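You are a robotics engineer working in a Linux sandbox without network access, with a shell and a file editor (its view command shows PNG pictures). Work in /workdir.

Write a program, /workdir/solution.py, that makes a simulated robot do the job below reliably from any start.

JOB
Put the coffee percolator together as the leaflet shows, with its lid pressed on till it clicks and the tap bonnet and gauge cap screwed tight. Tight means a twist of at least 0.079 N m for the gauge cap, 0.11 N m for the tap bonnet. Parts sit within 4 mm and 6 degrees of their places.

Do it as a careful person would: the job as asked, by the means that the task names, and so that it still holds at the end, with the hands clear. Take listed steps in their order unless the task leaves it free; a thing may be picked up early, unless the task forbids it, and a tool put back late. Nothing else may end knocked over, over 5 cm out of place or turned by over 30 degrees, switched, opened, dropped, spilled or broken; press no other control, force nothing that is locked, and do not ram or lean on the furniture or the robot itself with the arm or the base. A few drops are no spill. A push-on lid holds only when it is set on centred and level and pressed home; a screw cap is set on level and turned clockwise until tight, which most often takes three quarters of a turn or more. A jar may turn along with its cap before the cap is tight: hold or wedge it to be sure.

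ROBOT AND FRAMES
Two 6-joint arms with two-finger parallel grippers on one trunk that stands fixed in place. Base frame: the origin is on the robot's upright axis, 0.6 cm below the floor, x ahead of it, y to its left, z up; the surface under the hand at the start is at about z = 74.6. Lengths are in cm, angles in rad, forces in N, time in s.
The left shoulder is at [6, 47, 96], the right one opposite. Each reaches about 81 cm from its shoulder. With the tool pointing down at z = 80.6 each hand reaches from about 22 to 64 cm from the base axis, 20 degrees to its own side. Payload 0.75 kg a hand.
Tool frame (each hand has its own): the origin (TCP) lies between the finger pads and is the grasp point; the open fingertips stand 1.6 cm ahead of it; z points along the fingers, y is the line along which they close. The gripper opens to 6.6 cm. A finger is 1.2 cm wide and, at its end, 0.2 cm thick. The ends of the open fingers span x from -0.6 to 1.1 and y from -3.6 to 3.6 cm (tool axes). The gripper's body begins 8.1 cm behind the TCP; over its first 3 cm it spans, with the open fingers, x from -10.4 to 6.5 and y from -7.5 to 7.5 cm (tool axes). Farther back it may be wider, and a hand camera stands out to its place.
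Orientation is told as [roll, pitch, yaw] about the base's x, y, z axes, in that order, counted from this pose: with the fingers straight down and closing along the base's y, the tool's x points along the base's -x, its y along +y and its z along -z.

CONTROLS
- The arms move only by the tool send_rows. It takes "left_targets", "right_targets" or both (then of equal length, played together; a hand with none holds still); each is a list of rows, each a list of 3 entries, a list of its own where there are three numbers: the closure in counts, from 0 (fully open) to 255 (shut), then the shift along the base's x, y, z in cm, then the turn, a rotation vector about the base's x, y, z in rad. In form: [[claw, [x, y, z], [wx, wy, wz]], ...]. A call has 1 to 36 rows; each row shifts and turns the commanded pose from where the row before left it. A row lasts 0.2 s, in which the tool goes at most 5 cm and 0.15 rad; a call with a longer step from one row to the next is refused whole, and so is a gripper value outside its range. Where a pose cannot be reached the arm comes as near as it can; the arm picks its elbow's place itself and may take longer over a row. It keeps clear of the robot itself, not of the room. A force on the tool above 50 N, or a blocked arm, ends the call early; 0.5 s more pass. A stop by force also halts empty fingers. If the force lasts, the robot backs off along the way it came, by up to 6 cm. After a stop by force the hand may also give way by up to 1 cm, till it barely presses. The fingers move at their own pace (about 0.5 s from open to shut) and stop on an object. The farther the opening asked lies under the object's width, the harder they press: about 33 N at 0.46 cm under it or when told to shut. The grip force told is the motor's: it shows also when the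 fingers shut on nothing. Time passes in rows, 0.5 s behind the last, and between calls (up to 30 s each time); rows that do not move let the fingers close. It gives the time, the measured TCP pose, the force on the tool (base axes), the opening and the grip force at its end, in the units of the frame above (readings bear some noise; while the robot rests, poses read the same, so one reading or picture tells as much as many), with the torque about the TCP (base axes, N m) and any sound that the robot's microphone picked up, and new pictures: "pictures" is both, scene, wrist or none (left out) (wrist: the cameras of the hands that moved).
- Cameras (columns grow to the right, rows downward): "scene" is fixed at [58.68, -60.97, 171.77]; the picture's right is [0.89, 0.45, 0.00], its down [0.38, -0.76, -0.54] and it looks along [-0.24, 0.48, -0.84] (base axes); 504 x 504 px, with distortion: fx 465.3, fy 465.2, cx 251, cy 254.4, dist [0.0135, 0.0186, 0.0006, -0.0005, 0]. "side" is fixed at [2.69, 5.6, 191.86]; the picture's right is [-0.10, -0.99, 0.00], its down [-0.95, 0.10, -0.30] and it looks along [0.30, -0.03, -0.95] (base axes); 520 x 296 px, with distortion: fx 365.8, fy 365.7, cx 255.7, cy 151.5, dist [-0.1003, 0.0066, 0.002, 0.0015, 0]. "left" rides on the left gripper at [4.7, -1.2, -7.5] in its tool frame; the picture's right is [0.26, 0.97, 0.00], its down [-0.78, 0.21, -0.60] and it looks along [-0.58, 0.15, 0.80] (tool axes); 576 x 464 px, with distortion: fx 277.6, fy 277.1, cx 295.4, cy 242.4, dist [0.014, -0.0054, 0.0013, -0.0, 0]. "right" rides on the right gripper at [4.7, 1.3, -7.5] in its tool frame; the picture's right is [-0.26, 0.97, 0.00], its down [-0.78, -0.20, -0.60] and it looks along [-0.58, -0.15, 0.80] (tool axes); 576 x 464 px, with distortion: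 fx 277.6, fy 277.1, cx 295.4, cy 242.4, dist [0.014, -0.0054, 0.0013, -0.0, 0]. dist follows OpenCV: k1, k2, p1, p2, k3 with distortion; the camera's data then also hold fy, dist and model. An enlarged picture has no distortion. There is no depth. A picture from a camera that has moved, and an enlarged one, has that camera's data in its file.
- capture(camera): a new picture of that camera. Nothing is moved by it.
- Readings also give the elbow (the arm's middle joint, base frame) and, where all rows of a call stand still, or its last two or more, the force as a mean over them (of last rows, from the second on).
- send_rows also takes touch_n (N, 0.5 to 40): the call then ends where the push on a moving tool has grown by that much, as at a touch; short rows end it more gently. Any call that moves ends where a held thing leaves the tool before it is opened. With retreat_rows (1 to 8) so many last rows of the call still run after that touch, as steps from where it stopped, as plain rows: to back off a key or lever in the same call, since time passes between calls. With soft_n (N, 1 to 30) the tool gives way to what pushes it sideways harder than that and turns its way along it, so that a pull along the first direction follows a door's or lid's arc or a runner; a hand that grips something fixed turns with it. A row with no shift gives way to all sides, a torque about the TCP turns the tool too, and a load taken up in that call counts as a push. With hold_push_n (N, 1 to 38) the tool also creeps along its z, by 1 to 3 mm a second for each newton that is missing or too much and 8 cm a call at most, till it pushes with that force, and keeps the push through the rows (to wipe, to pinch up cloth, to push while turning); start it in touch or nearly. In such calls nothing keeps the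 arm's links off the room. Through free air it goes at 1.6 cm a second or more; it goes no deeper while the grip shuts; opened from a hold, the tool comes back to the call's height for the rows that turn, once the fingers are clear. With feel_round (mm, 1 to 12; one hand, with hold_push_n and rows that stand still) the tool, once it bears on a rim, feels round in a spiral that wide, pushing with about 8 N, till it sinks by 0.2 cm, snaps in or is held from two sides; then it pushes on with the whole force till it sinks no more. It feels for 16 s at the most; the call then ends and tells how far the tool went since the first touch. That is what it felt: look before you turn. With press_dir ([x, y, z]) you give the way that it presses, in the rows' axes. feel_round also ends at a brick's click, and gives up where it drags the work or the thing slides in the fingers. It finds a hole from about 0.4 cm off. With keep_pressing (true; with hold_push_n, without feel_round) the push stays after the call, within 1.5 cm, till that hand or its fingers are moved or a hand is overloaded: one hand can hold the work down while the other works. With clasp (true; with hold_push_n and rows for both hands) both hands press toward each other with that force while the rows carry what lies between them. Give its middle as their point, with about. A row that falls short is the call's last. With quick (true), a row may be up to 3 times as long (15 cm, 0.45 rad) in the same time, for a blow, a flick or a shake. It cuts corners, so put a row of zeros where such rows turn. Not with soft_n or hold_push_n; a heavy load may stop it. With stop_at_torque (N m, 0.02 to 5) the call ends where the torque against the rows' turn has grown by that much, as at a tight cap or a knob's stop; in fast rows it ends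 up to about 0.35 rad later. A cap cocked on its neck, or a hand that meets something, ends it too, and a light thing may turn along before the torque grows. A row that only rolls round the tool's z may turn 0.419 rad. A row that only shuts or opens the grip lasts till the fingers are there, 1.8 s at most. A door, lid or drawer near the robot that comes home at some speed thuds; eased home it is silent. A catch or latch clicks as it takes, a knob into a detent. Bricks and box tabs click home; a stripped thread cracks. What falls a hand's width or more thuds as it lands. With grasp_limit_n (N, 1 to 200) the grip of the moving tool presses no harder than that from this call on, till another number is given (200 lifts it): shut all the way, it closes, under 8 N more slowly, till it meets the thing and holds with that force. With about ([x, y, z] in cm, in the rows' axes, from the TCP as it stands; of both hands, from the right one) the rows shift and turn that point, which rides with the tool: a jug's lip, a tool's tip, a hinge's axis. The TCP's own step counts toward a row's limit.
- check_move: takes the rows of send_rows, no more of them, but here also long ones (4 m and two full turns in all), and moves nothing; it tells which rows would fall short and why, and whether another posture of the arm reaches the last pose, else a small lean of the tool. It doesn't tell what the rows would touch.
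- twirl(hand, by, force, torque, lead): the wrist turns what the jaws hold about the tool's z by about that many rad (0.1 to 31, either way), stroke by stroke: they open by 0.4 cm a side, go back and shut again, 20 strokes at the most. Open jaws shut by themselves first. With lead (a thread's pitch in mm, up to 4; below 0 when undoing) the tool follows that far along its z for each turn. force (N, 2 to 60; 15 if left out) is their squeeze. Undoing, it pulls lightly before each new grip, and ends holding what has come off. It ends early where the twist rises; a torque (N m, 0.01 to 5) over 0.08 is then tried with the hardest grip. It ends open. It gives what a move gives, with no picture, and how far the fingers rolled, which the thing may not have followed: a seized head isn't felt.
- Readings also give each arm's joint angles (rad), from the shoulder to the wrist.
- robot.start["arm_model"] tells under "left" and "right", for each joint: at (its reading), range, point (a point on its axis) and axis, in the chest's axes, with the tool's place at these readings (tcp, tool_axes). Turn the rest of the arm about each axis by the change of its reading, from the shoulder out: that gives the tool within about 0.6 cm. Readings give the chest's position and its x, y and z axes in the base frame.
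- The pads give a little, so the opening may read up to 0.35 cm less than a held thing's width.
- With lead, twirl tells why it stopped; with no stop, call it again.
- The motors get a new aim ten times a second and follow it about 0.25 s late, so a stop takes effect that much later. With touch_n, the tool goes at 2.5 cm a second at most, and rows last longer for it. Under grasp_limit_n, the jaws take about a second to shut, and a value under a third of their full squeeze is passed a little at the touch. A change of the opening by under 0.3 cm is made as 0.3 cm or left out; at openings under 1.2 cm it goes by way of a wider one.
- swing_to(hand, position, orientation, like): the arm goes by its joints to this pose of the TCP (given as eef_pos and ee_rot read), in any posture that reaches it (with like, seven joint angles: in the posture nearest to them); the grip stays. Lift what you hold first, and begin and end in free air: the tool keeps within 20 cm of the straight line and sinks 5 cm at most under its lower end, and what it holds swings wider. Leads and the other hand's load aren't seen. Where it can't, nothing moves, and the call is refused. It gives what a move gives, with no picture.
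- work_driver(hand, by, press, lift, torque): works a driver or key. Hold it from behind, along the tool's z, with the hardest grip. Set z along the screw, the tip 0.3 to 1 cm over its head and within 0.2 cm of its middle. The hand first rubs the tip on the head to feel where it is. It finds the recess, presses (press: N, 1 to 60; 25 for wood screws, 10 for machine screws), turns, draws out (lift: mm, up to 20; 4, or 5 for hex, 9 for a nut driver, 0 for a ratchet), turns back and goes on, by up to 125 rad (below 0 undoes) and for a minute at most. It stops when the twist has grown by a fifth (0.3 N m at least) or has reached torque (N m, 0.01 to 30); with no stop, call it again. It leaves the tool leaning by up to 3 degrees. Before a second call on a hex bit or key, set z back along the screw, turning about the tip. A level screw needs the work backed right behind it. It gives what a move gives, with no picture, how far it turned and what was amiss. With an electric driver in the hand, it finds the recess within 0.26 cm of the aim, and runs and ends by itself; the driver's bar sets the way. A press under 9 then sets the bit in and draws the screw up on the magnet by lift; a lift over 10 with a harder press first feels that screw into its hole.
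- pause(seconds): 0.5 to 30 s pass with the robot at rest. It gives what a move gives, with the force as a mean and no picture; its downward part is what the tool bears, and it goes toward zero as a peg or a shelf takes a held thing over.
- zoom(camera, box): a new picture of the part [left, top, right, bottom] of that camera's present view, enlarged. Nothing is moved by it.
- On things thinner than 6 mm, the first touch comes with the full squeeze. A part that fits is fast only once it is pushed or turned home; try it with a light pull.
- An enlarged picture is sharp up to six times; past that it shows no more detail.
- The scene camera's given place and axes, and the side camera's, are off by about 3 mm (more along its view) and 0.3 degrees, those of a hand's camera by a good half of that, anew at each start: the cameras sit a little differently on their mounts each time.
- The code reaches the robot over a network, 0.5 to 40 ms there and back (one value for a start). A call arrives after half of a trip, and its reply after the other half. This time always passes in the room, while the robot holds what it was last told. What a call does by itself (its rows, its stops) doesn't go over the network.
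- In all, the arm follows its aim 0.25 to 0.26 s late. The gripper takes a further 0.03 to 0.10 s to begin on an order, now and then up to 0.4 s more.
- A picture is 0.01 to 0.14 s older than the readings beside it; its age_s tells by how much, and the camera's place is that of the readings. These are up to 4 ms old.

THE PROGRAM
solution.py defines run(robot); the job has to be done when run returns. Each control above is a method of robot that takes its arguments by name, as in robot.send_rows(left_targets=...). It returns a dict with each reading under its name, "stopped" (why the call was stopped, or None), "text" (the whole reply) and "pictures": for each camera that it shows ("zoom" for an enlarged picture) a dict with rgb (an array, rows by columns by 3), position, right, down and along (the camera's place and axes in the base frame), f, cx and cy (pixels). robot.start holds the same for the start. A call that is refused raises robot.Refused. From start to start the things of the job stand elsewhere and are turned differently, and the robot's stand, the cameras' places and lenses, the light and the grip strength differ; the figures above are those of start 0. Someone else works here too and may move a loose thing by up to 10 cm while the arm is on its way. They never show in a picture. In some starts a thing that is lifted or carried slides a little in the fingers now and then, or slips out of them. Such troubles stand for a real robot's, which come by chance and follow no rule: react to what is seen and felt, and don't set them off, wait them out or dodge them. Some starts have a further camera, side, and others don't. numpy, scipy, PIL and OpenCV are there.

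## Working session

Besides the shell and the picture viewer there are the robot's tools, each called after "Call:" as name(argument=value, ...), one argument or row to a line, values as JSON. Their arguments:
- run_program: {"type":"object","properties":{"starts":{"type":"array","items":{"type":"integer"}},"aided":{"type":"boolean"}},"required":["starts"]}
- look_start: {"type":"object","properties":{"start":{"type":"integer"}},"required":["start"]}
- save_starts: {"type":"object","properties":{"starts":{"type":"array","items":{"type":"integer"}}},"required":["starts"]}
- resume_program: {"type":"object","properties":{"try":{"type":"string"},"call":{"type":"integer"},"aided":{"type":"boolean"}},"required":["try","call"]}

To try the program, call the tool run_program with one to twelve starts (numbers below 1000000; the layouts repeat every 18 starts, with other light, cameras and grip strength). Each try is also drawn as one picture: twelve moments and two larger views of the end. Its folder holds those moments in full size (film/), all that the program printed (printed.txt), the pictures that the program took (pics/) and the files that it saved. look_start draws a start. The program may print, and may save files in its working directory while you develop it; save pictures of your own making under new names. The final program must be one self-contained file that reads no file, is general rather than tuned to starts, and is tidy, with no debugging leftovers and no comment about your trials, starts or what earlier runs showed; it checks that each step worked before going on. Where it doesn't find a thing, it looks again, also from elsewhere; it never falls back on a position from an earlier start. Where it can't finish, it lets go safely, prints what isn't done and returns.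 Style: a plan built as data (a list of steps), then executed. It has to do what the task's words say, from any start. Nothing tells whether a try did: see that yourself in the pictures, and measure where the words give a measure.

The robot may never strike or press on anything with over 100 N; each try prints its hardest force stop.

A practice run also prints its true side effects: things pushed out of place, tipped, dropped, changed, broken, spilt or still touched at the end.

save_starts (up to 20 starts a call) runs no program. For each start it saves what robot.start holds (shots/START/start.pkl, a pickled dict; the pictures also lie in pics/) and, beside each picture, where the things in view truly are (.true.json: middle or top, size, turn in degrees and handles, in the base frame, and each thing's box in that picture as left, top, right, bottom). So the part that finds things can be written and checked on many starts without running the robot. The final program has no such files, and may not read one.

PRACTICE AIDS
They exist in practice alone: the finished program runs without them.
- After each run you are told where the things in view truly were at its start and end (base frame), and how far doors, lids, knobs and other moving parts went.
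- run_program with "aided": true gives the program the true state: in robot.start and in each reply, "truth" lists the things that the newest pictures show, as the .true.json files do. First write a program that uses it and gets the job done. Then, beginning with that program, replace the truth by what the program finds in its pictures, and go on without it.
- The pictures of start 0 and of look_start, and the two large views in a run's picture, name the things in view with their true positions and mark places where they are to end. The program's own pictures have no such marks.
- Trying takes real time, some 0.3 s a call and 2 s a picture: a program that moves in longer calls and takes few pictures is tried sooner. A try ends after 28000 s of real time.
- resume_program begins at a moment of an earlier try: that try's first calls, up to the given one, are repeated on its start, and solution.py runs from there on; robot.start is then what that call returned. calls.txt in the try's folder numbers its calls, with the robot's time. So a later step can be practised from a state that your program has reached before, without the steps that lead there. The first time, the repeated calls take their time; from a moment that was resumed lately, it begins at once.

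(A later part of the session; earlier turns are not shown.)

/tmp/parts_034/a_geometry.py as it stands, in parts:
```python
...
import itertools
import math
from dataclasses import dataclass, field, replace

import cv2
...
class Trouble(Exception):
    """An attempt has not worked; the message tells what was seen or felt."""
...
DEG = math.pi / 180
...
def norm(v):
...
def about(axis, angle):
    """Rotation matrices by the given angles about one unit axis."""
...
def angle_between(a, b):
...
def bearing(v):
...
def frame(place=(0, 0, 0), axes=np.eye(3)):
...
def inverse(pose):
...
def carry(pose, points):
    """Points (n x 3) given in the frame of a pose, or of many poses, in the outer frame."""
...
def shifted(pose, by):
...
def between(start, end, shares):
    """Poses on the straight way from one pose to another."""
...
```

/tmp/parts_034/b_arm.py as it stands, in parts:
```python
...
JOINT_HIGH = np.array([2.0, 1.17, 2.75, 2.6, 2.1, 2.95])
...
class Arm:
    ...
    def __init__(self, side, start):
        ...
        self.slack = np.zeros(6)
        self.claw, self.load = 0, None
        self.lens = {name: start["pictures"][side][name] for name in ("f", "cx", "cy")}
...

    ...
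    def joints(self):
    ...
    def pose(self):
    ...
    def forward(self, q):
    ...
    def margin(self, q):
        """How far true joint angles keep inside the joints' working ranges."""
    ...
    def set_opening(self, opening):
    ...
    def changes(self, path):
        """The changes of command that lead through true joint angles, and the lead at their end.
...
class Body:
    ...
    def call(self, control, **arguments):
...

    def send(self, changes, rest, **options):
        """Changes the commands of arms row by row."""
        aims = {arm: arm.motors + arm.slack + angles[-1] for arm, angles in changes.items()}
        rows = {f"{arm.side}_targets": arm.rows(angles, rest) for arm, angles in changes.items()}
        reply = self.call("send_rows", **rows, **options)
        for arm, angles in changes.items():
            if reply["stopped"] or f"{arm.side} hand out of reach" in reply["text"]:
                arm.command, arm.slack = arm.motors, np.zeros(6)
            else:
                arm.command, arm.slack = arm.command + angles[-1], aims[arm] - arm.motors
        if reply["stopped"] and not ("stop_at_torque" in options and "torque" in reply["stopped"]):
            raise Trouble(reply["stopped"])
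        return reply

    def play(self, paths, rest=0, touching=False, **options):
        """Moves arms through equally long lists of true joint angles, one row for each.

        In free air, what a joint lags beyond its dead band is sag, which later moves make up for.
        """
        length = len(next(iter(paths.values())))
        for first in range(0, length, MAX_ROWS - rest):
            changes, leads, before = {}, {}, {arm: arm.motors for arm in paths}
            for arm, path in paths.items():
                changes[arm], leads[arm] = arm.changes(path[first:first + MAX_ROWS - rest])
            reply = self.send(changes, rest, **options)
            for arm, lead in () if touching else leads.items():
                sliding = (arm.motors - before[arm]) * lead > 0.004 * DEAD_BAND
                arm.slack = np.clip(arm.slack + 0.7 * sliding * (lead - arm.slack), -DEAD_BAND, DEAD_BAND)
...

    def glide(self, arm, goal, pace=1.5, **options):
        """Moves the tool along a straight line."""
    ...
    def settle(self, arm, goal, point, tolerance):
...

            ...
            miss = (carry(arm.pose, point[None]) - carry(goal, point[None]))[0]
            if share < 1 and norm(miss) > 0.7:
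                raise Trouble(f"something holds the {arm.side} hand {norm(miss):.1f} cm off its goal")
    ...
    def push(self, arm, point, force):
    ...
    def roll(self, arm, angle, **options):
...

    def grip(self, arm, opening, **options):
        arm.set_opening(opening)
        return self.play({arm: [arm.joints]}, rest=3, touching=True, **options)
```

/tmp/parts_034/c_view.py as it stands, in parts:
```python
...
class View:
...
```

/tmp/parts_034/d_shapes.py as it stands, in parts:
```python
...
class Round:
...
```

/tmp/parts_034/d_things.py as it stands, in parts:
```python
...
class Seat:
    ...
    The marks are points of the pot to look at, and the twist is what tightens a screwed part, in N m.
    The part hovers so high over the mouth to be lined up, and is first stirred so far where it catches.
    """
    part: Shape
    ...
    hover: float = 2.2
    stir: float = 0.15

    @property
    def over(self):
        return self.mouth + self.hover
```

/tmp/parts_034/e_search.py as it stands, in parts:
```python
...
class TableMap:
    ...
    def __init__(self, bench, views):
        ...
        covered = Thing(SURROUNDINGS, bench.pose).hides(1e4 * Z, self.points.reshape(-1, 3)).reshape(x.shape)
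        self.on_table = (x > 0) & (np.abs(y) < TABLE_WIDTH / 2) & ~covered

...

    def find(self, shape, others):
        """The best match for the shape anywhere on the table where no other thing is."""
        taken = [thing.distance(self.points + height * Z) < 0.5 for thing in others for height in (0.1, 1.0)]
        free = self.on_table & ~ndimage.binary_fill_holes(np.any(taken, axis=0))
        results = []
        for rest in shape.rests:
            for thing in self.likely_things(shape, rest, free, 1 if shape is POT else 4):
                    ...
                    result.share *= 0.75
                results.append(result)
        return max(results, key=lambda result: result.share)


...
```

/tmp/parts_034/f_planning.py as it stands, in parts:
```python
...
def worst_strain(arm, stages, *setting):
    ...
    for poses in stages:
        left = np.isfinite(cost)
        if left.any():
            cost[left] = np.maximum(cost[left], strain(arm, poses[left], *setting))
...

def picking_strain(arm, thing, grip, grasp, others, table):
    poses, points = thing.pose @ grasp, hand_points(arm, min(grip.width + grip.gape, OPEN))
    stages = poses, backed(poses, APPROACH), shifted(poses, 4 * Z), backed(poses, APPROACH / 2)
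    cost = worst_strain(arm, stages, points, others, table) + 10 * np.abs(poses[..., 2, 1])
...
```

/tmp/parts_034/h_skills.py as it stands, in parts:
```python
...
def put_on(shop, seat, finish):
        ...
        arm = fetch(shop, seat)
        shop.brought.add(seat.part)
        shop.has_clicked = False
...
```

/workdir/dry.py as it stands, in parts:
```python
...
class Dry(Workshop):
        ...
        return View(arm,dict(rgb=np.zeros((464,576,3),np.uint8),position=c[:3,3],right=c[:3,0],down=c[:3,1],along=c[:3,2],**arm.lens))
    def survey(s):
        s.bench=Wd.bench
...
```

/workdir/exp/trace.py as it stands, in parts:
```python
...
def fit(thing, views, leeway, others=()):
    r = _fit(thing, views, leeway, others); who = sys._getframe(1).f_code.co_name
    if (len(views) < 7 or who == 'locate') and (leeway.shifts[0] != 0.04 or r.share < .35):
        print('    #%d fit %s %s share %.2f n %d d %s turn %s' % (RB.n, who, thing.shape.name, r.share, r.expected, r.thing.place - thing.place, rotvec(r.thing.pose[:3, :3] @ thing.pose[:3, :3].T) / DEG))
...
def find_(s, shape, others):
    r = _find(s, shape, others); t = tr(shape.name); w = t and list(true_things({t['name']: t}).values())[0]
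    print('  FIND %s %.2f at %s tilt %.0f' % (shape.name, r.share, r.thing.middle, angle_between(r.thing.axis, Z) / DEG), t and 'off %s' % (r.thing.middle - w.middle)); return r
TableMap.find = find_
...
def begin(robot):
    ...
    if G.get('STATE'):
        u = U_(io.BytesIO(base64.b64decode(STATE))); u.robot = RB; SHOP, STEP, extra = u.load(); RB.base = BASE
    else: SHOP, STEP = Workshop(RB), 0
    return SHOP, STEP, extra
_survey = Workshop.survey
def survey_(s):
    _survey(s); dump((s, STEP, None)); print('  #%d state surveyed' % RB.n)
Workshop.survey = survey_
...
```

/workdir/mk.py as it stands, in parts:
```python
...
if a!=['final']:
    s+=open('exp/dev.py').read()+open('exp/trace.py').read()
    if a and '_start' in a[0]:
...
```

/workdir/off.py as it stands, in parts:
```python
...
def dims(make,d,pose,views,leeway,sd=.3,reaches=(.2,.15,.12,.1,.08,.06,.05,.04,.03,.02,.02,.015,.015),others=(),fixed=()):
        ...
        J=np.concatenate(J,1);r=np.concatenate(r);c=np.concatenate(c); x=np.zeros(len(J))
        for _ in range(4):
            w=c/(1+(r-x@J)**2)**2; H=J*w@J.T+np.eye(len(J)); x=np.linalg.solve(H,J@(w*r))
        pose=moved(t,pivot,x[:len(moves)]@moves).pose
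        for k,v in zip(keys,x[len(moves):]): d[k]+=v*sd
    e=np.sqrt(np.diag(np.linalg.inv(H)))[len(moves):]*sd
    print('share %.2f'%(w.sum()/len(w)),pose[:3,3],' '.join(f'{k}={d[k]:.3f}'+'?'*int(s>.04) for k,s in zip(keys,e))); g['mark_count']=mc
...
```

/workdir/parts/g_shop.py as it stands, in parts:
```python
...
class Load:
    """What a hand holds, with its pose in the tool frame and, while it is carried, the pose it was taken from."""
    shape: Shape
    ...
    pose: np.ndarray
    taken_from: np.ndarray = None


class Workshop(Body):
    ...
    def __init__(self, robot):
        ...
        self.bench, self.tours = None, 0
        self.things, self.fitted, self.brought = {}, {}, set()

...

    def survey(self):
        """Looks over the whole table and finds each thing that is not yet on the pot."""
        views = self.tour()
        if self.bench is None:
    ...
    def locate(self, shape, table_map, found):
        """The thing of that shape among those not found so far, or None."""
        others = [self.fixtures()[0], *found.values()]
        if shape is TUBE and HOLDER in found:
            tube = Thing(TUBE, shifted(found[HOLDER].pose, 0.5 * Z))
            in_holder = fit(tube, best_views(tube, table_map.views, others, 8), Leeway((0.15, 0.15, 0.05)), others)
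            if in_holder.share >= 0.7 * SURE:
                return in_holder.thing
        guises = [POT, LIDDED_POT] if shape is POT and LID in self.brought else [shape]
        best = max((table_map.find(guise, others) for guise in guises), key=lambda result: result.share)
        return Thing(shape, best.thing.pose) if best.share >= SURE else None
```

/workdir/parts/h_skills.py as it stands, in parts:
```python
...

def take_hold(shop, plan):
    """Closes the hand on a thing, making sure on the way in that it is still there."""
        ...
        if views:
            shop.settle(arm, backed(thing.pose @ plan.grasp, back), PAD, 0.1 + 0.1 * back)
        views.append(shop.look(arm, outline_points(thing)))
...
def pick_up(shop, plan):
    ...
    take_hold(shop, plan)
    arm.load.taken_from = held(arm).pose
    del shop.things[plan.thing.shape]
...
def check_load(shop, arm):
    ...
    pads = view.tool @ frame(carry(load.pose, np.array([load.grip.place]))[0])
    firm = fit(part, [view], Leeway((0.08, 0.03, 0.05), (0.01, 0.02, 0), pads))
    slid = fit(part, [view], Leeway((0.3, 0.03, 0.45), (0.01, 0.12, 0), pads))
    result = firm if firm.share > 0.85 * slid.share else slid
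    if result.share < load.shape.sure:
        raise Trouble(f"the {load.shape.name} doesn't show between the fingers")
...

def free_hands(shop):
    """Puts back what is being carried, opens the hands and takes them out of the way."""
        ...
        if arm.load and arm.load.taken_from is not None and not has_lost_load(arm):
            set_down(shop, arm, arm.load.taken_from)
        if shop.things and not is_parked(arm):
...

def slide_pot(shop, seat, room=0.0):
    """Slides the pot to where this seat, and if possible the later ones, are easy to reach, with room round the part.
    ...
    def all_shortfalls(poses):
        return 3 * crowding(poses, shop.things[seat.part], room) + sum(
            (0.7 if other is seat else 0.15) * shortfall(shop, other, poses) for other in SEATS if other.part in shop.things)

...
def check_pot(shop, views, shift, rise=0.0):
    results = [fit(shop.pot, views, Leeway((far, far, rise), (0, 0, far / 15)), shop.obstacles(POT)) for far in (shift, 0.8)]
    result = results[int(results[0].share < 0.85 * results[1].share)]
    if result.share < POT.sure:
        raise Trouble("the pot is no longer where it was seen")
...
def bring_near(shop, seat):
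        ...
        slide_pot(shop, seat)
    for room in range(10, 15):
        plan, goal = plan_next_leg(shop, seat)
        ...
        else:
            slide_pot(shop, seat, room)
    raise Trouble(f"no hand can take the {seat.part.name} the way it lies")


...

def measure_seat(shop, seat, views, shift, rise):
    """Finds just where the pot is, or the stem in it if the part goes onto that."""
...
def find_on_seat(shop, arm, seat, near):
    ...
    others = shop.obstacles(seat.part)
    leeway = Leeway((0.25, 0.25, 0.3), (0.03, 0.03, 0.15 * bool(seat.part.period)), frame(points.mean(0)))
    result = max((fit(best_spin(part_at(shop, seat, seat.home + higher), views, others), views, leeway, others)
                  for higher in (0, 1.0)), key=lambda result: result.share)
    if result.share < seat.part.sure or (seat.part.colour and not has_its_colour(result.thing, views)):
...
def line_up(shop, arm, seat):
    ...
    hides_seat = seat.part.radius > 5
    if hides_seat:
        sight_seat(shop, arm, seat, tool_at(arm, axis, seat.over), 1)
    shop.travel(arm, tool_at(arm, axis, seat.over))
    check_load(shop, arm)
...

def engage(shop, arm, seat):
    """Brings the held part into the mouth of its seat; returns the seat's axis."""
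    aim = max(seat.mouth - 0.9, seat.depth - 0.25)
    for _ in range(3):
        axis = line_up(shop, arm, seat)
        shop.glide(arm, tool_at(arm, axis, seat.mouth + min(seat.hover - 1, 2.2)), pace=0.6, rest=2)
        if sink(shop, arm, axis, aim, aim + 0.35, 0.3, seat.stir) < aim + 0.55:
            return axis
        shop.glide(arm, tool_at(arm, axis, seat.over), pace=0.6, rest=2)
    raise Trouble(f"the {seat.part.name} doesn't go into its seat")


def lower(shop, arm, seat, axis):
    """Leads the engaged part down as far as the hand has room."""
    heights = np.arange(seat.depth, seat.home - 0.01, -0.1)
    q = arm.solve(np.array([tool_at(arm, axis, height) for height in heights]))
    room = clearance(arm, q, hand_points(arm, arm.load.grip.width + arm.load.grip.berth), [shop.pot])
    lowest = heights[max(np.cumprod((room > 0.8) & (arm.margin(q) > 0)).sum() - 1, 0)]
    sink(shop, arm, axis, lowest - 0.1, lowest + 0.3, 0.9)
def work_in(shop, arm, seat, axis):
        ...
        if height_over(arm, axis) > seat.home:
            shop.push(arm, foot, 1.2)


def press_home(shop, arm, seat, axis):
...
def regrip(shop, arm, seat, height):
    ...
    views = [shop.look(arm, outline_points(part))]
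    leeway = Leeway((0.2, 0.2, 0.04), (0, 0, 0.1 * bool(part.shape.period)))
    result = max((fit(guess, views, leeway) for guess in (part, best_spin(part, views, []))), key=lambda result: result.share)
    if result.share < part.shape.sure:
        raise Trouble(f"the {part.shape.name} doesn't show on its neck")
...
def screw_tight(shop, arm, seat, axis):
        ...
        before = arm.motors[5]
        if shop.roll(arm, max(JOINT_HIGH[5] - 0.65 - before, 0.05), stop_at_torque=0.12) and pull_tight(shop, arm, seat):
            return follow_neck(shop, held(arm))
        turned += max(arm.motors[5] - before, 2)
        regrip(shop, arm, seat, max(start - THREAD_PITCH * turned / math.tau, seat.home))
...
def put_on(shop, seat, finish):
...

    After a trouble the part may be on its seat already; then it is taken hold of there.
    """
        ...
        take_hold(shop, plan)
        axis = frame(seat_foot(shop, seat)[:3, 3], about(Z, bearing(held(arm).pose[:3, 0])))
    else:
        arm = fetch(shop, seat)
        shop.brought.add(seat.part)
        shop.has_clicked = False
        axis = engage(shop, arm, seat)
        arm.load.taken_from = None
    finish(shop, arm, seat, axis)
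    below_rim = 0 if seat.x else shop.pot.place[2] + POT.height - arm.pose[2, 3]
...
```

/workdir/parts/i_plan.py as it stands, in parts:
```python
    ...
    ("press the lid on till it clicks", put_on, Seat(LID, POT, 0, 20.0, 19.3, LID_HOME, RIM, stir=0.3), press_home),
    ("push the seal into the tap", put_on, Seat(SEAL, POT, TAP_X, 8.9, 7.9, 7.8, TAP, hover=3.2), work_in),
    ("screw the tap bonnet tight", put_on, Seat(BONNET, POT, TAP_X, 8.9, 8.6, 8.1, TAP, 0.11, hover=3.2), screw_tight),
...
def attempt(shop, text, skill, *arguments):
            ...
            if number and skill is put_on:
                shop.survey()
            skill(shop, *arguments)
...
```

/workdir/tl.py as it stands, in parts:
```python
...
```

```bash
cd /workdir; cat > e.py <<'EOF'
from ed import *
sub('a_geometry.py','import math\n','import math\nimport re\n')
sub('b_arm.py','self.claw, self.load = 0, None','self.claw, self.load, self.tried = 0, None, []')
func('b_arm.py','send','''
    def send(self, changes, rest, **options):
        """Changes the commands of arms row by row; a row that is out of reach is the last."""
        aims = {arm: arm.motors + arm.slack for arm in changes}
        rows = {f"{arm.side}_targets": arm.rows(angles, rest) for arm, angles in changes.items()}
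        reply = self.call("send_rows", **rows, **options)
        fell_short = re.search(r"(\\w+ hand out of reach)\\D*(\\d+)", reply["text"])
        for arm, angles in changes.items():
            change = angles[:fell_short and int(fell_short[2])][-1]
            if reply["stopped"]:
                arm.command, arm.slack = arm.motors, np.zeros(6)
            else:
                arm.command, arm.slack = arm.command + change, aims[arm] + change - arm.motors
        if fell_short or reply["stopped"] and not ("stop_at_torque" in options and "torque" in reply["stopped"]):
            raise Trouble(reply["stopped"] or fell_short[1])
        return reply
''')
sub('b_arm.py','''        length = len(next(iter(paths.values())))
''','''        for arm, path in paths.items():
            if arm.margin(path[-1]) < min(arm.margin(arm.joints) - 0.05, -0.2):
                raise Trouble(f"the goal of the {arm.side} hand is beyond its reach")
        length = len(next(iter(paths.values())))
''','if share < 1 and norm(miss) > 0.7:','if share < 1 and norm(miss) > 0.7 or norm(arm.force) > 25:',
'''    def grip(self, arm, opening, **options):
        arm.set_opening(opening)
        return self.play({arm: [arm.joints]}, rest=3, touching=True, **options)''',
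'''    def relax(self, arm):
        """Ends any push of the arm."""
        self.play({arm: [arm.joints]}, rest=3, touching=True)

    def grip(self, arm, opening):
        arm.set_opening(opening)
        self.relax(arm)''')
open('parts/e_fitting.py','a').write('''

def fit_firmly(thing, views, narrow, wide, others=()):
    """The fit within the narrow leeway, unless the wide one gives a clearly better match."""
    close, far = fit(thing, views, narrow, others), fit(thing, views, wide, others)
    return far if close.share < 0.85 * far.share else close
''')
sub('e_search.py','& ~covered','& ~ndimage.binary_dilation(covered, iterations=5)',
'''    def find(self, shape, others):
        """The best match for the shape anywhere on the table where no other thing is."""''','''    def find(self, shape, others):
        """The best few matches for the shape anywhere on the table where no other thing is."""''',
'''        results = []
        for rest in shape.rests:''','''        for rest in shape.rests:''','''                results.append(result)
        return max(results, key=lambda result: result.share)
''','''                yield result
''')
sub('f_planning.py','''    left = np.isfinite(cost)
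    cost[left] += np.where(thing''','''    cost += sum(2 * np.exp(-np.sum(((poses - tried) * [2, 2, 2, 0.4]) ** 2, (-2, -1))) for tried in arm.tried)
    left = np.isfinite(cost)
    cost[left] += np.where(thing''','''def picking_strain(arm, thing, grip, grasp, others, table):
''','''def picking_strain(arm, thing, grip, grasp, others, table):
    """How awkward each grasp is; one that has been tried at this place before counts as worse."""
''')
sub('g_shop.py','self.things, self.fitted, self.brought = {}, {}, set()','self.things, self.fitted, self.brought, self.doubted = {}, {}, set(), []',
'''    def survey(self):
        """Looks over the whole table and finds each thing that is not yet on the pot."""
''','''    def survey(self, doubted=None):
        """Looks over the whole table and finds each thing that is not yet on the pot.

        A part that has given trouble may have been mistaken, so a match at its old place counts for less.
        """
        self.doubted += [thing for thing in self.things.values() if thing.shape is doubted]
''','''        """The thing of that shape among those not found so far, or None."""
''','''        """The thing of that shape among those not found so far, or None."""
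        def trust(result):
            doubts = sum(old.shape is shape and norm(old.middle - result.thing.middle) < 1.5 for old in self.doubted)
            return result.share * 0.85 ** doubts

''','''        best = max((table_map.find(guise, others) for guise in guises), key=lambda result: result.share)
        return Thing(shape, best.thing.pose) if best.share >= SURE else None''',
'''        matches = [result for guise in guises for result in table_map.find(guise, others) if result.share >= SURE]
        return Thing(shape, max(matches, key=trust).thing.pose) if matches else None''',
'''    """What a hand holds, with its pose in the tool frame and, while it is carried, the pose it was taken from."""''',
'''    """What a hand holds, with its pose in the tool frame.

    While it is carried, the poses in which it and the tool were as it was taken are kept, too.
    """''','''    taken_from: np.ndarray = None
''','''    taken_from: np.ndarray = None
    taken_with: np.ndarray = None
''')
sub('d_things.py','''        return self.mouth + self.hover
''','''        return self.mouth + self.hover

    @property
    def inside(self):
        return max(self.mouth - 0.9, self.depth - 0.25)
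''','''    The part hovers so high over the mouth to be lined up, and is first stirred so far where it catches.
''','''    The part hovers so high over the mouth to be lined up, is first stirred so far where it catches,
    and may be left tilted by so many degrees.
''','''    stir: float = 0.15
''','''    stir: float = 0.15
    tilt: float = 6.0
''')
H='h_skills.py'
sub(H,'''def take_hold(shop, plan):''','''def adapted_grasp(shop, plan, thing):
    """The tool's pose for a planned grasp of the thing as it is seen now.

    It turns along with the thing as far as there is room, and keeps the fingertips off the table.
    """
    wanted, planned = (each.pose @ plan.grasp @ frame(PAD) for each in (thing, plan.thing))
    poses, points = frame(wanted[:3, 3], between(wanted, planned, (0, 0.5, 1))[:, :3, :3]) @ frame(-PAD), shop.riding_points(plan.arm)
    table = min(outline_points(thing)[:, 2].min(), shop.table + 0.4)
    poses = shifted(poses, np.outer(np.maximum(table + 0.3 - carry(poses, points)[..., 2].min(-1), 0), Z))
    usable = np.isfinite(strain(plan.arm, poses, points, shop.obstacles(thing.shape), table, 0.0))
    if not usable.any():
        raise Trouble(f"there is no room to take hold of the {thing.shape.name}")
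    return poses[usable][0]


def take_hold(shop, plan):''','shop.settle(arm, backed(thing.pose @ plan.grasp, back), PAD','shop.settle(arm, backed(adapted_grasp(shop, plan, thing), back), PAD',
'arm.load.taken_from = held(arm).pose','arm.load.taken_from, arm.load.taken_with = held(arm).pose, arm.pose',
'''    firm = fit(part, [view], Leeway((0.08, 0.03, 0.05), (0.01, 0.02, 0), pads))
    slid = fit(part, [view], Leeway((0.3, 0.03, 0.45), (0.01, 0.12, 0), pads))
    result = firm if firm.share > 0.85 * slid.share else slid
''','''    firm, slid = Leeway((0.08, 0.03, 0.05), (0.01, 0.02, 0), pads), Leeway((0.3, 0.03, 0.45), (0.01, 0.12, 0), pads)
    result = fit_firmly(part, [view], firm, slid)
''','''def free_hands(shop):''','''def put_back(shop, arm):
    """Returns the held part to where it was taken from; if it sits askew in the fingers, by touch alone."""
    load = arm.load
    try:
        check_load(shop, arm)
        goal = best_turn(shop, arm, load, load.taken_from, 4.5)
    except Trouble:
        load.pose = inverse(load.taken_with) @ load.taken_from
        shop.travel(arm, tool_at(arm, load.taken_from, 3 + load.shape.radius))
        sink(shop, arm, load.taken_from, 0.3, np.inf, 0.6)
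        let_go(shop, arm)
    else:
        set_down(shop, arm, goal)


def free_hands(shop):''','set_down(shop, arm, arm.load.taken_from)','put_back(shop, arm)',
'''    results = [fit(shop.pot, views, Leeway((far, far, rise), (0, 0, far / 15)), shop.obstacles(POT)) for far in (shift, 0.8)]
    result = results[int(results[0].share < 0.85 * results[1].share)]
''','''    narrow, wide = (Leeway((far, far, rise), (0, 0, far / 15)) for far in (shift, 0.8))
    result = fit_firmly(shop.pot, views, narrow, wide, shop.obstacles(POT))
''','def slide_pot(shop, seat, room=0.0):','def slide_pot(shop, seat, room=0.0, urgency=0.7):','(0.7 if other is seat else 0.15)','(urgency if other is seat else 0.15)',
'for room in range(10, 15):','for number in range(5):','''        else:
            slide_pot(shop, seat, room)
''','''        elif ways_to_shift(shop, shop.things[seat.part]) and shortfall(shop, seat, shop.pot.pose) > 3:
            slide_pot(shop, seat, urgency=2 + number)
        else:
            slide_pot(shop, seat, room=10 + number)
''','''    leeway = Leeway((0.25, 0.25, 0.3), (0.03, 0.03, 0.15 * bool(seat.part.period)), frame(points.mean(0)))
    result = max((fit(best_spin(part_at(shop, seat, seat.home + higher), views, others), views, leeway, others)
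''','''    leeways = [Leeway((0.25, 0.25, 0.3), (tilt, tilt, 0.15 * bool(seat.part.period)), frame(points.mean(0))) for tilt in (0.03, 0.1)]
    result = max((fit_firmly(best_spin(part_at(shop, seat, seat.home + higher), views, others), views, *leeways, others)
''','''    if hides_seat:
        sight_seat(shop, arm, seat, tool_at(arm, axis, seat.over), 1)
''','''    if hides_seat:
        glance_at_seat(shop, arm, seat, tool_at(arm, axis, seat.over))
''','''def measure_seat(shop''','''def glance_at_seat(shop, arm, seat, near):
    """Looks at the seat past a large part; of the pot this shows only enough to tell whether it has been moved."""
    measured = shop.pot
    sight_seat(shop, arm, seat, near, 1)
    if norm(shop.pot.place - measured.place) < 0.5:
        shop.things[POT] = measured


def measure_seat(shop''',
'''    leeway = Leeway((0.2, 0.2, 0.04), (0, 0, 0.1 * bool(part.shape.period)))
    result = max((fit(guess, views, leeway) for guess in (part, best_spin(part, views, []))), key=lambda result: result.share)
''','''    leeways = [Leeway((far, far, 0.04), (0, 0, 0.1 * bool(part.shape.period))) for far in (0.2, 0.5)]
    result = max((fit_firmly(guess, views, *leeways) for guess in (part, best_spin(part, views, []))), key=lambda result: result.share)
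''','''            shop.push(arm, foot, 1.2)
''','''            shop.push(arm, foot, 1.2)
    shop.relax(arm)
''','''        if shop.roll(arm, max(JOINT_HIGH[5] - 0.65 - before, 0.05), stop_at_torque=0.12) and pull_tight(shop, arm, seat):
            return follow_neck(shop, held(arm))
''','''        for _ in range(4):
            stroke = JOINT_HIGH[5] - 0.65 - arm.motors[5]
            if stroke > 0.2 and shop.roll(arm, stroke, stop_at_torque=0.12) and pull_tight(shop, arm, seat):
                return follow_neck(shop, held(arm))
''')
func(H,'is_home','''
def is_engaged(shop, seat, part):
    return part.place[2] < part_at(shop, seat, seat.inside + 0.55).place[2] and angle_between(part.axis, Z) < seat.tilt * DEG


def is_home(shop, seat, part):
    return is_engaged(shop, seat, part) and -0.7 < part.place[2] - part_at(shop, seat, seat.home).place[2] < 0.4
''')
func(H,'engage','''
def engage(shop, arm, seat):
    """Brings the held part into the mouth of its seat; returns the seat's axis."""
    shop.has_clicked = False
    for _ in range(3):
        axis = line_up(shop, arm, seat)
        shop.glide(arm, tool_at(arm, axis, seat.mouth + min(seat.hover - 1, 2.2)), pace=0.6, rest=2)
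        if sink(shop, arm, axis, seat.inside, seat.inside + 0.35, 0.3, seat.stir) < seat.inside + 0.55:
            arm.load.taken_from = None
            return axis
        lift_off(shop, arm, seat, axis)
    raise Trouble(f"the {seat.part.name} doesn't go into its seat")


def lift_off(shop, arm, seat, axis):
    shop.glide(arm, shifted(arm.pose, (seat.over - height_over(arm, axis)) * Z), pace=0.6, rest=2)
    check_load(shop, arm)
''')
sub(H,'''        axis = frame(seat_foot(shop, seat)[:3, 3], about(Z, bearing(held(arm).pose[:3, 0])))
''','''        axis = frame(seat_foot(shop, seat)[:3, 3], about(Z, bearing(held(arm).pose[:3, 0])))
        if not is_engaged(shop, seat, part):
            del shop.fitted[seat.part]
            lift_off(shop, arm, seat, axis)
            axis = engage(shop, arm, seat)
''','''        shop.has_clicked = False
        axis = engage(shop, arm, seat)
        arm.load.taken_from = None
''','''        axis = engage(shop, arm, seat)
''','then it is taken hold of there.','then it is taken hold of there, and set on anew if it is askew.')
sub('i_plan.py','TAP, hover=3.2), work_in','TAP, hover=3.2, tilt=10), work_in','shop.survey()','shop.survey(doubted=arguments[0].part)')
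sub('exp/trace.py','''    r = _find(s, shape, others); t''','''    R = sorted(_find(s, shape, others), key=lambda r: -r.share); r = R[0]; t''',"""t and 'off %s' % (r.thing.middle - w.middle)); return r""","""t and 'off %s' % (r.thing.middle - w.middle), 'next %.2f' % max([o.share for o in R if norm(o.thing.middle - r.thing.middle) > 1.5] + [0])); return R""",
'''def survey_(s):
    _survey(s);''','''def survey_(s, doubted=None):
    _survey(s, doubted);''',"who = sys._getframe(1).f_code.co_name\n    if (len","who = [f.name for f in traceback.extract_stack()[:-1] if f.name not in ('fit_firmly', '<genexpr>')][-1]\n    if who != 'check_swivel' and (len",
"SHOP, STEP, extra = u.load(); RB.base = BASE","SHOP, STEP, extra = u.load(); RB.base = BASE\n        SHOP.__dict__.setdefault('doubted', []); [a.__dict__.setdefault('tried', []) for a in SHOP.arms]")
sub('./dry.py','def survey(s):','def survey(s,doubted=None):')
EOF
python3 e.py && ./mk.py && cat d && (timeout 560 ./d 2>&1 | cut -c1-200)
```

```text
#!/bin/bash
export OMP_NUM_THREADS=1 OPENBLAS_NUM_THREADS=1; (python3 dry.py 0 8 $@ > v/d0.txt 2>&1 & python3 dry.py 9 17 $@ > v/d1.txt 2>&1; wait); cat v/d0.txt v/d1.txt | tr -s ' ' | cut -c1-170
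0 0 ok cpu 37 pot [40. 0.] -116 tap in 6 drops 0 picks 10 bonnR12
1 0 ok cpu 40 pot [40. 1.] -118 tap in 5 drops 0 picks 11
2 0 ok cpu 77 pot [29. -6.] -104 tap in 5 drops 0 picks 12
3 0 ok cpu 35 pot [39. -0.] -112 tap in 6 drops 0 picks 10 bonnR14
4 0 ok cpu 40 pot [53. -3.] -138 tap in 6 drops 0 picks 10
5 0 ok cpu 33 pot [43. -2.] -135 tap in 4 drops 0 picks 10
6 0 ok cpu 39 pot [45. -5.] -84 tap in 12 drops 0 picks 10 bonnR10
7 0 ok cpu 72 pot [37. 3.] -92 tap in 16 drops 0 picks 11 bonnR8
8 0 ok cpu 38 pot [42. 1.] -111 tap in 6 drops 0 picks 11
9 0 ok cpu 43 pot [42. 2.] -146 tap in 4 drops 0 picks 10
10 0 ok cpu 50 pot [49. -8.] -146 tap in 6 drops 0 picks 11
 HIT robot's stand left fetch/pu/pick_up/take_hold/settle -0.21
11 0 ok cpu 39 pot [46. -5.] 170 tap in 0 drops 0 picks 10 bonnR7
12 0 ok cpu 46 pot [43. 2.] -127 tap in -3 drops 0 picks 11
13 0 ok cpu 37 pot [42. -2.] -78 tap in 13 drops 0 picks 10 bonnR7
14 0 ok cpu 49 pot [41. 1.] -134 tap in 5 drops 0 picks 11
 HIT surroundings right engage/line_up/glance_at_seat/sight_seat/look_round/go/go -0.44
15 0 ok cpu 38 pot [42. 1.] -132 tap in -2 drops 0 picks 10 bonnR8
16 0 ok cpu 50 pot [43. -0.] -124 tap in 9 drops 0 picks 11
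 HIT percolator lid left fetch/bring_near/slide_pot/drag_pot -0.22
17 0 ok cpu 62 pot [41. 0.] -173 tap in -3 drops 0 picks 11 sealL7
```

```bash
cd /workdir; cat > e.py <<'EOF'
from ed import *
sub('g_shop.py','{}, {}, set(), []','{}, {}, {}, []')
sub('h_skills.py','shop.brought.add(seat.part)','shop.brought[seat.part] = replace(arm.load)','''            del shop.fitted[seat.part]
            lift_off''','''            del shop.fitted[seat.part]
            arm.load = replace(shop.brought[seat.part], pose=arm.load.pose)
            lift_off''')
EOF
python3 e.py; cat > t11.py <<'EOF'
from dry import *
_fw=find_way
def fw(arm,goal,points,things,table):
    w=_fw(arm,goal,points,things,table)
    if w is not None:
        q=np.concatenate([np.linspace(a,b,150) for a,b in zip(np.r_[arm.joints[None],w],w)]); c=clearance(arm,q,points,things); k=c.argmin()
        if c.min()<.5:
            t=min(things,key=lambda t:clearance(arm,q[k],points,[t])); d=t.distance(carry(arm.forward(q[k]),points))
            builtins.print([f.name for f in traceback.extract_stack()][-7:-4],len(w),'ends %.2f %.2f min %.2f at %d'%(c[0],c[-1],c.min(),k),t.shape.name,'pts %.2f'%d.min(),points[d.argmin()],arm.load and arm.load.shape.name)
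    return w
G['find_way']=fw
dry(14); dry(10); dry(16)
EOF
python3 t11.py
```

```text
['glance_at_seat', 'sight_seat', 'look_round'] 2 ends -0.75 4.50 min -0.75 at 0 surroundings pts -0.75 [-1.3   7.68  5.39] percolator lid
14 0 ok cpu 56 pot [41.  1.] -134 tap in 5 drops 0 picks 11
     HIT surroundings right engage/line_up/glance_at_seat/sight_seat/look_round/go/go -0.44
10 0 ok cpu 57 pot [49. -8.] -146 tap in 6 drops 0 picks 11
     HIT robot's stand left fetch/pu/pick_up/take_hold/settle -0.21
['pu', 'pick_up', 'take_hold'] 2 ends 5.00 0.44 min 0.44 at 299 percolator pot pts 0.99 [-2.    7.5  -7.45] None
16 0 ok cpu 56 pot [43. -0.] -124 tap in 9 drops 0 picks 11
     HIT percolator lid left fetch/bring_near/slide_pot/drag_pot -0.22
```

```bash
cd /workdir; cat mk.py; ./mk.py 034_start20 435 LAST=7
```

```text
#!/usr/bin/env python3
"""mk.py [run call] [exp files] [K=V]"""
import sys,glob,base64
a=sys.argv[1:]; s=''.join(open(f).read() for f in sorted(glob.glob('parts/*.py')))
if a!=['final']:
    s+=open('exp/dev.py').read()+open('exp/trace.py').read()
    if a and '_start' in a[0]:
        s+='\nSTATE=%r\nBASE=%s\n'%(base64.b64encode(open(f'runs/{a[0]}/state_{a[1]}.pkl','rb').read()),a[1]); a=a[2:]
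    for x in a: s+='\n'+(x if '=' in x else open('exp/%s.py'%x).read())+'\n'
open('solution.py','w').write(s); compile(s,'solution.py','exec')
```

Call:
resume_program(
  try="034_start20",
  call=435,
  aided=true,
)

```text
start 20: the program ran to its end; ended at 931 s after 14 calls; force stops 0; side effects: perc seal is still touched; picture: runs/035_start20/film.png
truly, at the start (base frame, cm): percolator pot middle [49.1, -5.3, 84.1], turned 86.0 degrees; pump stem middle [28.7, 19.0, 80.9], turned 144.0 degrees; stem spring middle [31.3, 7.2, 75.2], turned -128.0 degrees; coffee basket middle [39.9, 13.3, 76.4], turned -93.0 degrees; water spreader middle [35.7, 36.8, 74.8], turned 31.0 degrees; gauge tube middle [41.5, -43.8, 79.8], turned -93.0 degrees; tap seal middle [26.1, 7.0, 75.2], turned 140.0 degrees; percolator lid middle [33.9, -29.5, 76.4], turned 91.0 degrees; gauge cap middle [34.0, -45.6, 75.2], turned -57.0 degrees; tap bonnet middle [33.8, -52.4, 75.9], turned 180.0 degrees; leaflet middle [57.7, 32.9, 87.4], turned -91.0 degrees; tube holder middle [41.5, -43.8, 75.6], turned -93.0 degrees; brass cross middle [67.1, -15.0, 77.2], turned 89.0 degrees; leaflet middle [56.1, -41.0, 87.4], turned 89.0 degrees
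truly, at the end (base frame, cm): percolator pot middle [29.5, -9.2, 84.1], turned -22.0 degrees; pump stem middle [31.5, -4.5, 86.9], turned 30.0 degrees; coffee basket middle [31.5, -4.5, 89.1], turned -115.0 degrees; water spreader middle [31.5, -4.5, 92.0], turned 150.0 degrees; gauge tube middle [41.5, -43.8, 79.8], turned -93.0 degrees; tap seal middle [24.9, -20.6, 83.2], turned -140.0 degrees; percolator lid middle [31.4, -4.5, 95.6], turned -36.0 degrees; gauge cap middle [34.0, -45.6, 75.2], turned -57.0 degrees; tap bonnet middle [33.8, -52.4, 75.9], turned 180.0 degrees; tube holder middle [41.5, -43.8, 75.6], turned -93.0 degrees; leaflet middle [56.1, -41.0, 87.4], turned 89.0 degrees; brass cross middle [67.1, -15.0, 77.2], turned 89.0 degrees; stand mixer cord middle [38.4, 87.3, 92.9]
truly, parts that move: stand mixer head turns from 0 (shut) to 50 (open) degrees: -0 at the start, -0 to -0 on the way, -0 at the end; stand mixer beater turns from 0 (shut) to 180 (open) degrees: 0 at the start, 0 to 0 on the way, 0 at the end
#449 TypeError: 'set' object is not subscriptable
```

```bash
cd /workdir; cat > exp/r1.py <<'EOF'
def main(shop, step, extra):
    shop.brought = {s: Load(s, s.grips[0], frame(), frame((26, 7, shop.table)), None) for s in shop.brought}
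    steps(shop, G.get('FIRST', step), G.get('LAST', 99))
EOF
./o 035_start20 0 999 | cut -c1-150; ./mk.py 034_start20 435 r1 LAST=6
```

```text
== #435 step 6 push the seal into the tap cpu 1 mem 98 16:05
 #442 fit check_pot pot share 0.37 n 1586 d [-0.01 -0.03 0. ]
 #442 fit check_pot pot share 0.37 n 1586 d [-0.01 -0.03 0. ]
 #442 fit find_on_seat tap seal share 0.35 n 196 d [0.04 0.1 0.16] turn [-1.72 3.33 -0. ]
 #442 fit find_on_seat tap seal share 0.76 n 181 d [-0.11 -0.13 0.2 ] turn [-11.42 10.32 -0. ]
 #442 fit find_on_seat tap seal share 0.35 n 196 d [0.04 0.09 -0.83] turn [-2.18 3.24 -0. ]
 #442 fit find_on_seat tap seal share 0.76 n 181 d [-0.11 -0.13 -0.8 ] turn [-11.42 10.31 0. ]
 #442 SEAT tap seal [-0.11 -0.13 0.2 ] 15.4 true (array([17.42, 0.01, 8. ]), 15)
 #445 settle tol 0.350 in 1: [0.04 -0.07 -0.15]
 #447 settle tol 0.100 in 1: [-0.05 -0.05 -0.01]
 #449 hold right tap seal pitch 23 opening 1.82 q [0.92 0.09 2.22 0.03 0.7 -0.03]
steps(shop, step, G.get('LAST', 99))
 ~~~~~^^^^^^^^^^^^^^^^^^^^^^^^^^^^^^^
 File "solution.py", line 2272, in steps
 if not attempt(shop, *PLAN[STEP]):
 ~~~~~~~^^^^^^^^^^^^^^^^^^^
 File "solution.py", line 2126, in attempt
 skill(shop, *arguments)
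 ~~~~~^^^^^^^^^^^^^^^^^^
 File "solution.py", line 2076, in put_on
 arm.load = replace(shop.brought[seat.part], pose=arm.load.pose)
 ~~~~~~~~~~~~^^^^^^^^^^^
TypeError: 'set' object is not subscriptable
```

Call:
resume_program(
  try="034_start20",
  call=435,
  aided=true,
)

```text
start 20: the program ran to its end; ended at 1067 s after 71 calls; force stops 0; side effects: none; picture: runs/036_start20/film.png
truly, at the start (base frame, cm): percolator pot middle [49.1, -5.3, 84.1], turned 86.0 degrees; pump stem middle [28.7, 19.0, 80.9], turned 144.0 degrees; stem spring middle [31.3, 7.2, 75.2], turned -128.0 degrees; coffee basket middle [39.9, 13.3, 76.4], turned -93.0 degrees; water spreader middle [35.7, 36.8, 74.8], turned 31.0 degrees; gauge tube middle [41.5, -43.8, 79.8], turned -93.0 degrees; tap seal middle [26.1, 7.0, 75.2], turned 140.0 degrees; percolator lid middle [33.9, -29.5, 76.4], turned 91.0 degrees; gauge cap middle [34.0, -45.6, 75.2], turned -57.0 degrees; tap bonnet middle [33.8, -52.4, 75.9], turned 180.0 degrees; leaflet middle [57.7, 32.9, 87.4], turned -91.0 degrees; tube holder middle [41.5, -43.8, 75.6], turned -93.0 degrees; brass cross middle [67.1, -15.0, 77.2], turned 89.0 degrees; leaflet middle [56.1, -41.0, 87.4], turned 89.0 degrees
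truly, at the end (base frame, cm): percolator pot middle [29.7, -8.9, 84.1], turned -23.0 degrees; gauge tube middle [41.5, -43.8, 79.8], turned -93.0 degrees; tap seal middle [24.9, -20.3, 83.2], turned -48.0 degrees; percolator lid middle [31.6, -4.2, 95.6], turned -36.0 degrees; gauge cap middle [34.0, -45.6, 75.2], turned -57.0 degrees; tap bonnet middle [33.8, -52.4, 75.9], turned 180.0 degrees; tube holder middle [41.5, -43.8, 75.6], turned -93.0 degrees; leaflet middle [56.1, -41.0, 87.4], turned 89.0 degrees; brass cross middle [67.1, -15.0, 77.2], turned 89.0 degrees; stand mixer cord middle [38.4, 87.3, 92.9]
```

```bash
cd /workdir; ./o 036_start20 449 999 "fit \|urge sink\|urge push" | cut -c1-150; python3 tl.py 036_start20 1 60 seal; ./mk.py 034_start20 747 r1 LAST=7 FIRST=7
```

```text
 #449 settle tol 0.100 in 3: [-0.05 -0.04 -0.06]
 #451 hold right tap seal pitch 23 opening 1.82 q [0.92 0.09 2.23 0.03 0.69 -0.03]
 #452 glide lift_off miss [0.05 0.04 0.14] turn [-0.01 -0.05 0.45] F [-0.4 -0.26 -1.63] in pot [17.61 -0.04 12.24]
 #453 load at [0.23 0. 1.22] axis [-0.38 -0. -0.92]
 #455 load at [0.23 -0. 1.22] axis [-0.39 -0.01 -0.92]
 #457 state lined up
 #458 glide engage miss [0.22 0.18 0.22] turn [0.35 -0.14 0.13] F [1.22 1.72 -0.55] in pot [17.26 0.14 11.32]
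 #462 urge stir F [0.59 0.01 0.53] [17.59 0.13 10.98] lag [-0.09 -0.06 -0.08]
 #464 urge stir F [0.17 0.31 0.41] [17.59 0.03 10.85] lag [-0.04 -0.03 -0.04]
 #465 SUNK tap seal to 10.85 aim 8.00 off [0.05 -0.06]
 #466 glide lift_off miss [-0.1 -0.02 0.02] turn [0.25 -0.08 0.22] F [-0.68 -0.37 -1.29] in pot [17.59 -0.02 12.12]
 #467 load at [0.23 -0. 1.23] axis [-0.39 -0.01 -0.92]
 #469 load at [0.24 -0.01 1.21] axis [-0.39 -0. -0.92]
 #471 state lined up
 #472 glide engage miss [0.03 -0.02 -0.01] turn [-0.46 0.04 -0.12] F [0.7 0.15 0.74] in pot [17.51 0.03 11.09]
 #484 SUNK tap seal to 7.98 aim 8.00 off [0.03 0.07]
 #485 urge stir F [0.4 -0.78 8.82] [17.41 -0.19 7.84] lag [-0.19 -0.29 -0.67]
 #487 urge stir F [-0.57 -2.06 11.15] [17.46 -0.13 7.79] lag [-0.23 -0.3 -0.73]
 #488 urge stir F [-0.14 -2.26 11.87] [17.44 -0.22 7.8 ] lag [-0.16 -0.34 -0.74]
 #489 urge stir F [-1.02 -2.66 11.75] [17.45 -0.21 7.77] lag [-0.16 -0.33 -0.71]
 #490 urge stir F [-0.69 -1.88 11.06] [17.41 -0.26 7.81] lag [-0.13 -0.38 -0.75]
 #492 urge stir F [-0.97 -3.54 12.94] [17.55 -0.1 7.67] lag [-0.23 -0.27 -0.72]
 #493 urge stir F [-1.76 -3.93 13.48] [17.57 -0.11 7.63] lag [-0.22 -0.26 -0.68]
 #494 urge stir F [-1.77 -3.62 12.86] [17.54 -0.13 7.59] lag [-0.22 -0.29 -0.64]
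 #497 glide let_go miss [-0.1 0.13 -0.18] turn [0.47 0.02 0.4 ] F [-0.13 -0.21 -1.32] 
 #506 SEAT tap seal [-0.01 0.06 0.1 ] 1.4 true (array([17.5 , 0.04, 8. ]), 1)
Done: push the seal into the tap.
== #506 end
1 [17.4 0. 9.1] t15 p0.0; 17 [17.2 0. 13.4] t15 p0.0; 19 [17.6 -0. 13. ] t2 p0.0; 23 [17.2 0.2 12.5] t1 p0.0; 24 [17.3 0.2 12.4] t1 p0.0; 25 [17.5 0.1 12.3] t1 p0.0; 27 [17.6 0.2 12.2] t1 p0.0; 28 [17.5 0.1 12.2] t1 p0.0; 29 [17.6 0.2 12.1] t1 p0.0; 30 [17.5 0.1 12. ] t1 p0.0; 31 [17.6 0.1 13.3] t1 p0.0; 33 [17.6 0.2 13.1] t0 p0.0; 37 [17.5 0.1 12.3] t0 p0.0; 38 [17.5 0. 12. ] t0 p0.0; 39 [17.5 0. 11.7] t0 p0.0; 40 [17.5 0. 11.4] t0 p0.0; 41 [17.5 0. 11.1] t0 p0.0; 42 [17.4 0. 10.8] t0 p0.0; 43 [17.5 0.1 10.5] t0 p0.0; 44 [17.5 0.1 10.2] t0 p0.0; 45 [17.5 0. 9.9] t0 p0.0; 46 [17.5 0. 9.7] t0 p0.0; 47 [17.5 0. 9.5] t0 p0.0; 48 [17.5 0. 9.3] t0 p0.0; 49 [17.4 0. 9.2] t0 p0.0; 50 [17.4 0.1 9. ] t0 p0.1; 51 [17.5 0.1 9. ] t0 p0.1; 52 [17.5 0.1 9. ] t0 p0.2; 53 [17.5 0. 9. ] t0 p0.2; 54 [17.4 -0. 8.9] t0 p0.3; 55 [17.4 -0. 9. ] t0 p0.2; 57 [17.4 -0. 8.7] t0 p0.7; 58 [17.4 -0. 8.7] t0 p0.9; 59 [17.4 -0. 8.7] t0 p1.0; 60 [17.3 -0. 8.7] t0 p0.9; Traceback (most recent call last):
  File "/workdir/./mk.py", line 8, in <module>
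    s+='\nSTATE=%r\nBASE=%s\n'%(base64.b64encode(open(f'runs/{a[0]}/state_{a[1]}.pkl','rb').read()),a[1]); a=a[2:]
                                                 ~~~~^^^^^^^^^^^^^^^^^^^^^^^^^^^^^^^^^^^^^^
FileNotFoundError: [Errno 2] No such file or directory: 'runs/034_start20/state_747.pkl'
```

Call:
resume_program(
  try="034_start20",
  call=747,
  aided=true,
)

```text
start 20: the program ran to its end; ended at 2203 s after 62 calls; force stops 0; side effects: none; picture: runs/037_start20/film.png
truly, at the start (base frame, cm): percolator pot middle [49.1, -5.3, 84.1], turned 86.0 degrees; pump stem middle [28.7, 19.0, 80.9], turned 144.0 degrees; stem spring middle [31.3, 7.2, 75.2], turned -128.0 degrees; coffee basket middle [39.9, 13.3, 76.4], turned -93.0 degrees; water spreader middle [35.7, 36.8, 74.8], turned 31.0 degrees; gauge tube middle [41.5, -43.8, 79.8], turned -93.0 degrees; tap seal middle [26.1, 7.0, 75.2], turned 140.0 degrees; percolator lid middle [33.9, -29.5, 76.4], turned 91.0 degrees; gauge cap middle [34.0, -45.6, 75.2], turned -57.0 degrees; tap bonnet middle [33.8, -52.4, 75.9], turned 180.0 degrees; leaflet middle [57.7, 32.9, 87.4], turned -91.0 degrees; tube holder middle [41.5, -43.8, 75.6], turned -93.0 degrees; brass cross middle [67.1, -15.0, 77.2], turned 89.0 degrees; leaflet middle [56.1, -41.0, 87.4], turned 89.0 degrees
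truly, at the end (base frame, cm): percolator pot middle [29.7, -1.1, 84.1], turned 15.0 degrees; gauge tube middle [41.5, -43.8, 79.8], turned -93.0 degrees; tap seal middle [32.9, -13.0, 83.0], turned -104.0 degrees; percolator lid middle [28.3, 3.9, 95.6], turned 1.0 degrees; gauge cap middle [34.0, -45.6, 75.2], turned -57.0 degrees; tap bonnet middle [33.8, -52.4, 75.9], turned 180.0 degrees; brass cross middle [67.1, -15.0, 77.2], turned 89.0 degrees; leaflet middle [56.1, -41.0, 87.4], turned 89.0 degrees; tube holder middle [41.5, -43.8, 75.6], turned -93.0 degrees; communion tray middle [78.7, -4.3, 75.8], turned 89.0 degrees; cup plate middle [78.4, -27.1, 74.9], turned 109.0 degrees; stand mixer cord middle [38.4, 87.3, 92.9]
truly, parts that move: stand mixer head turns from 0 (shut) to 50 (open) degrees: -0 at the start, -0 to -0 on the way, -0 at the end; stand mixer beater turns from 0 (shut) to 180 (open) degrees: 0 at the start, 0 to 0 on the way, 0 at the end
```

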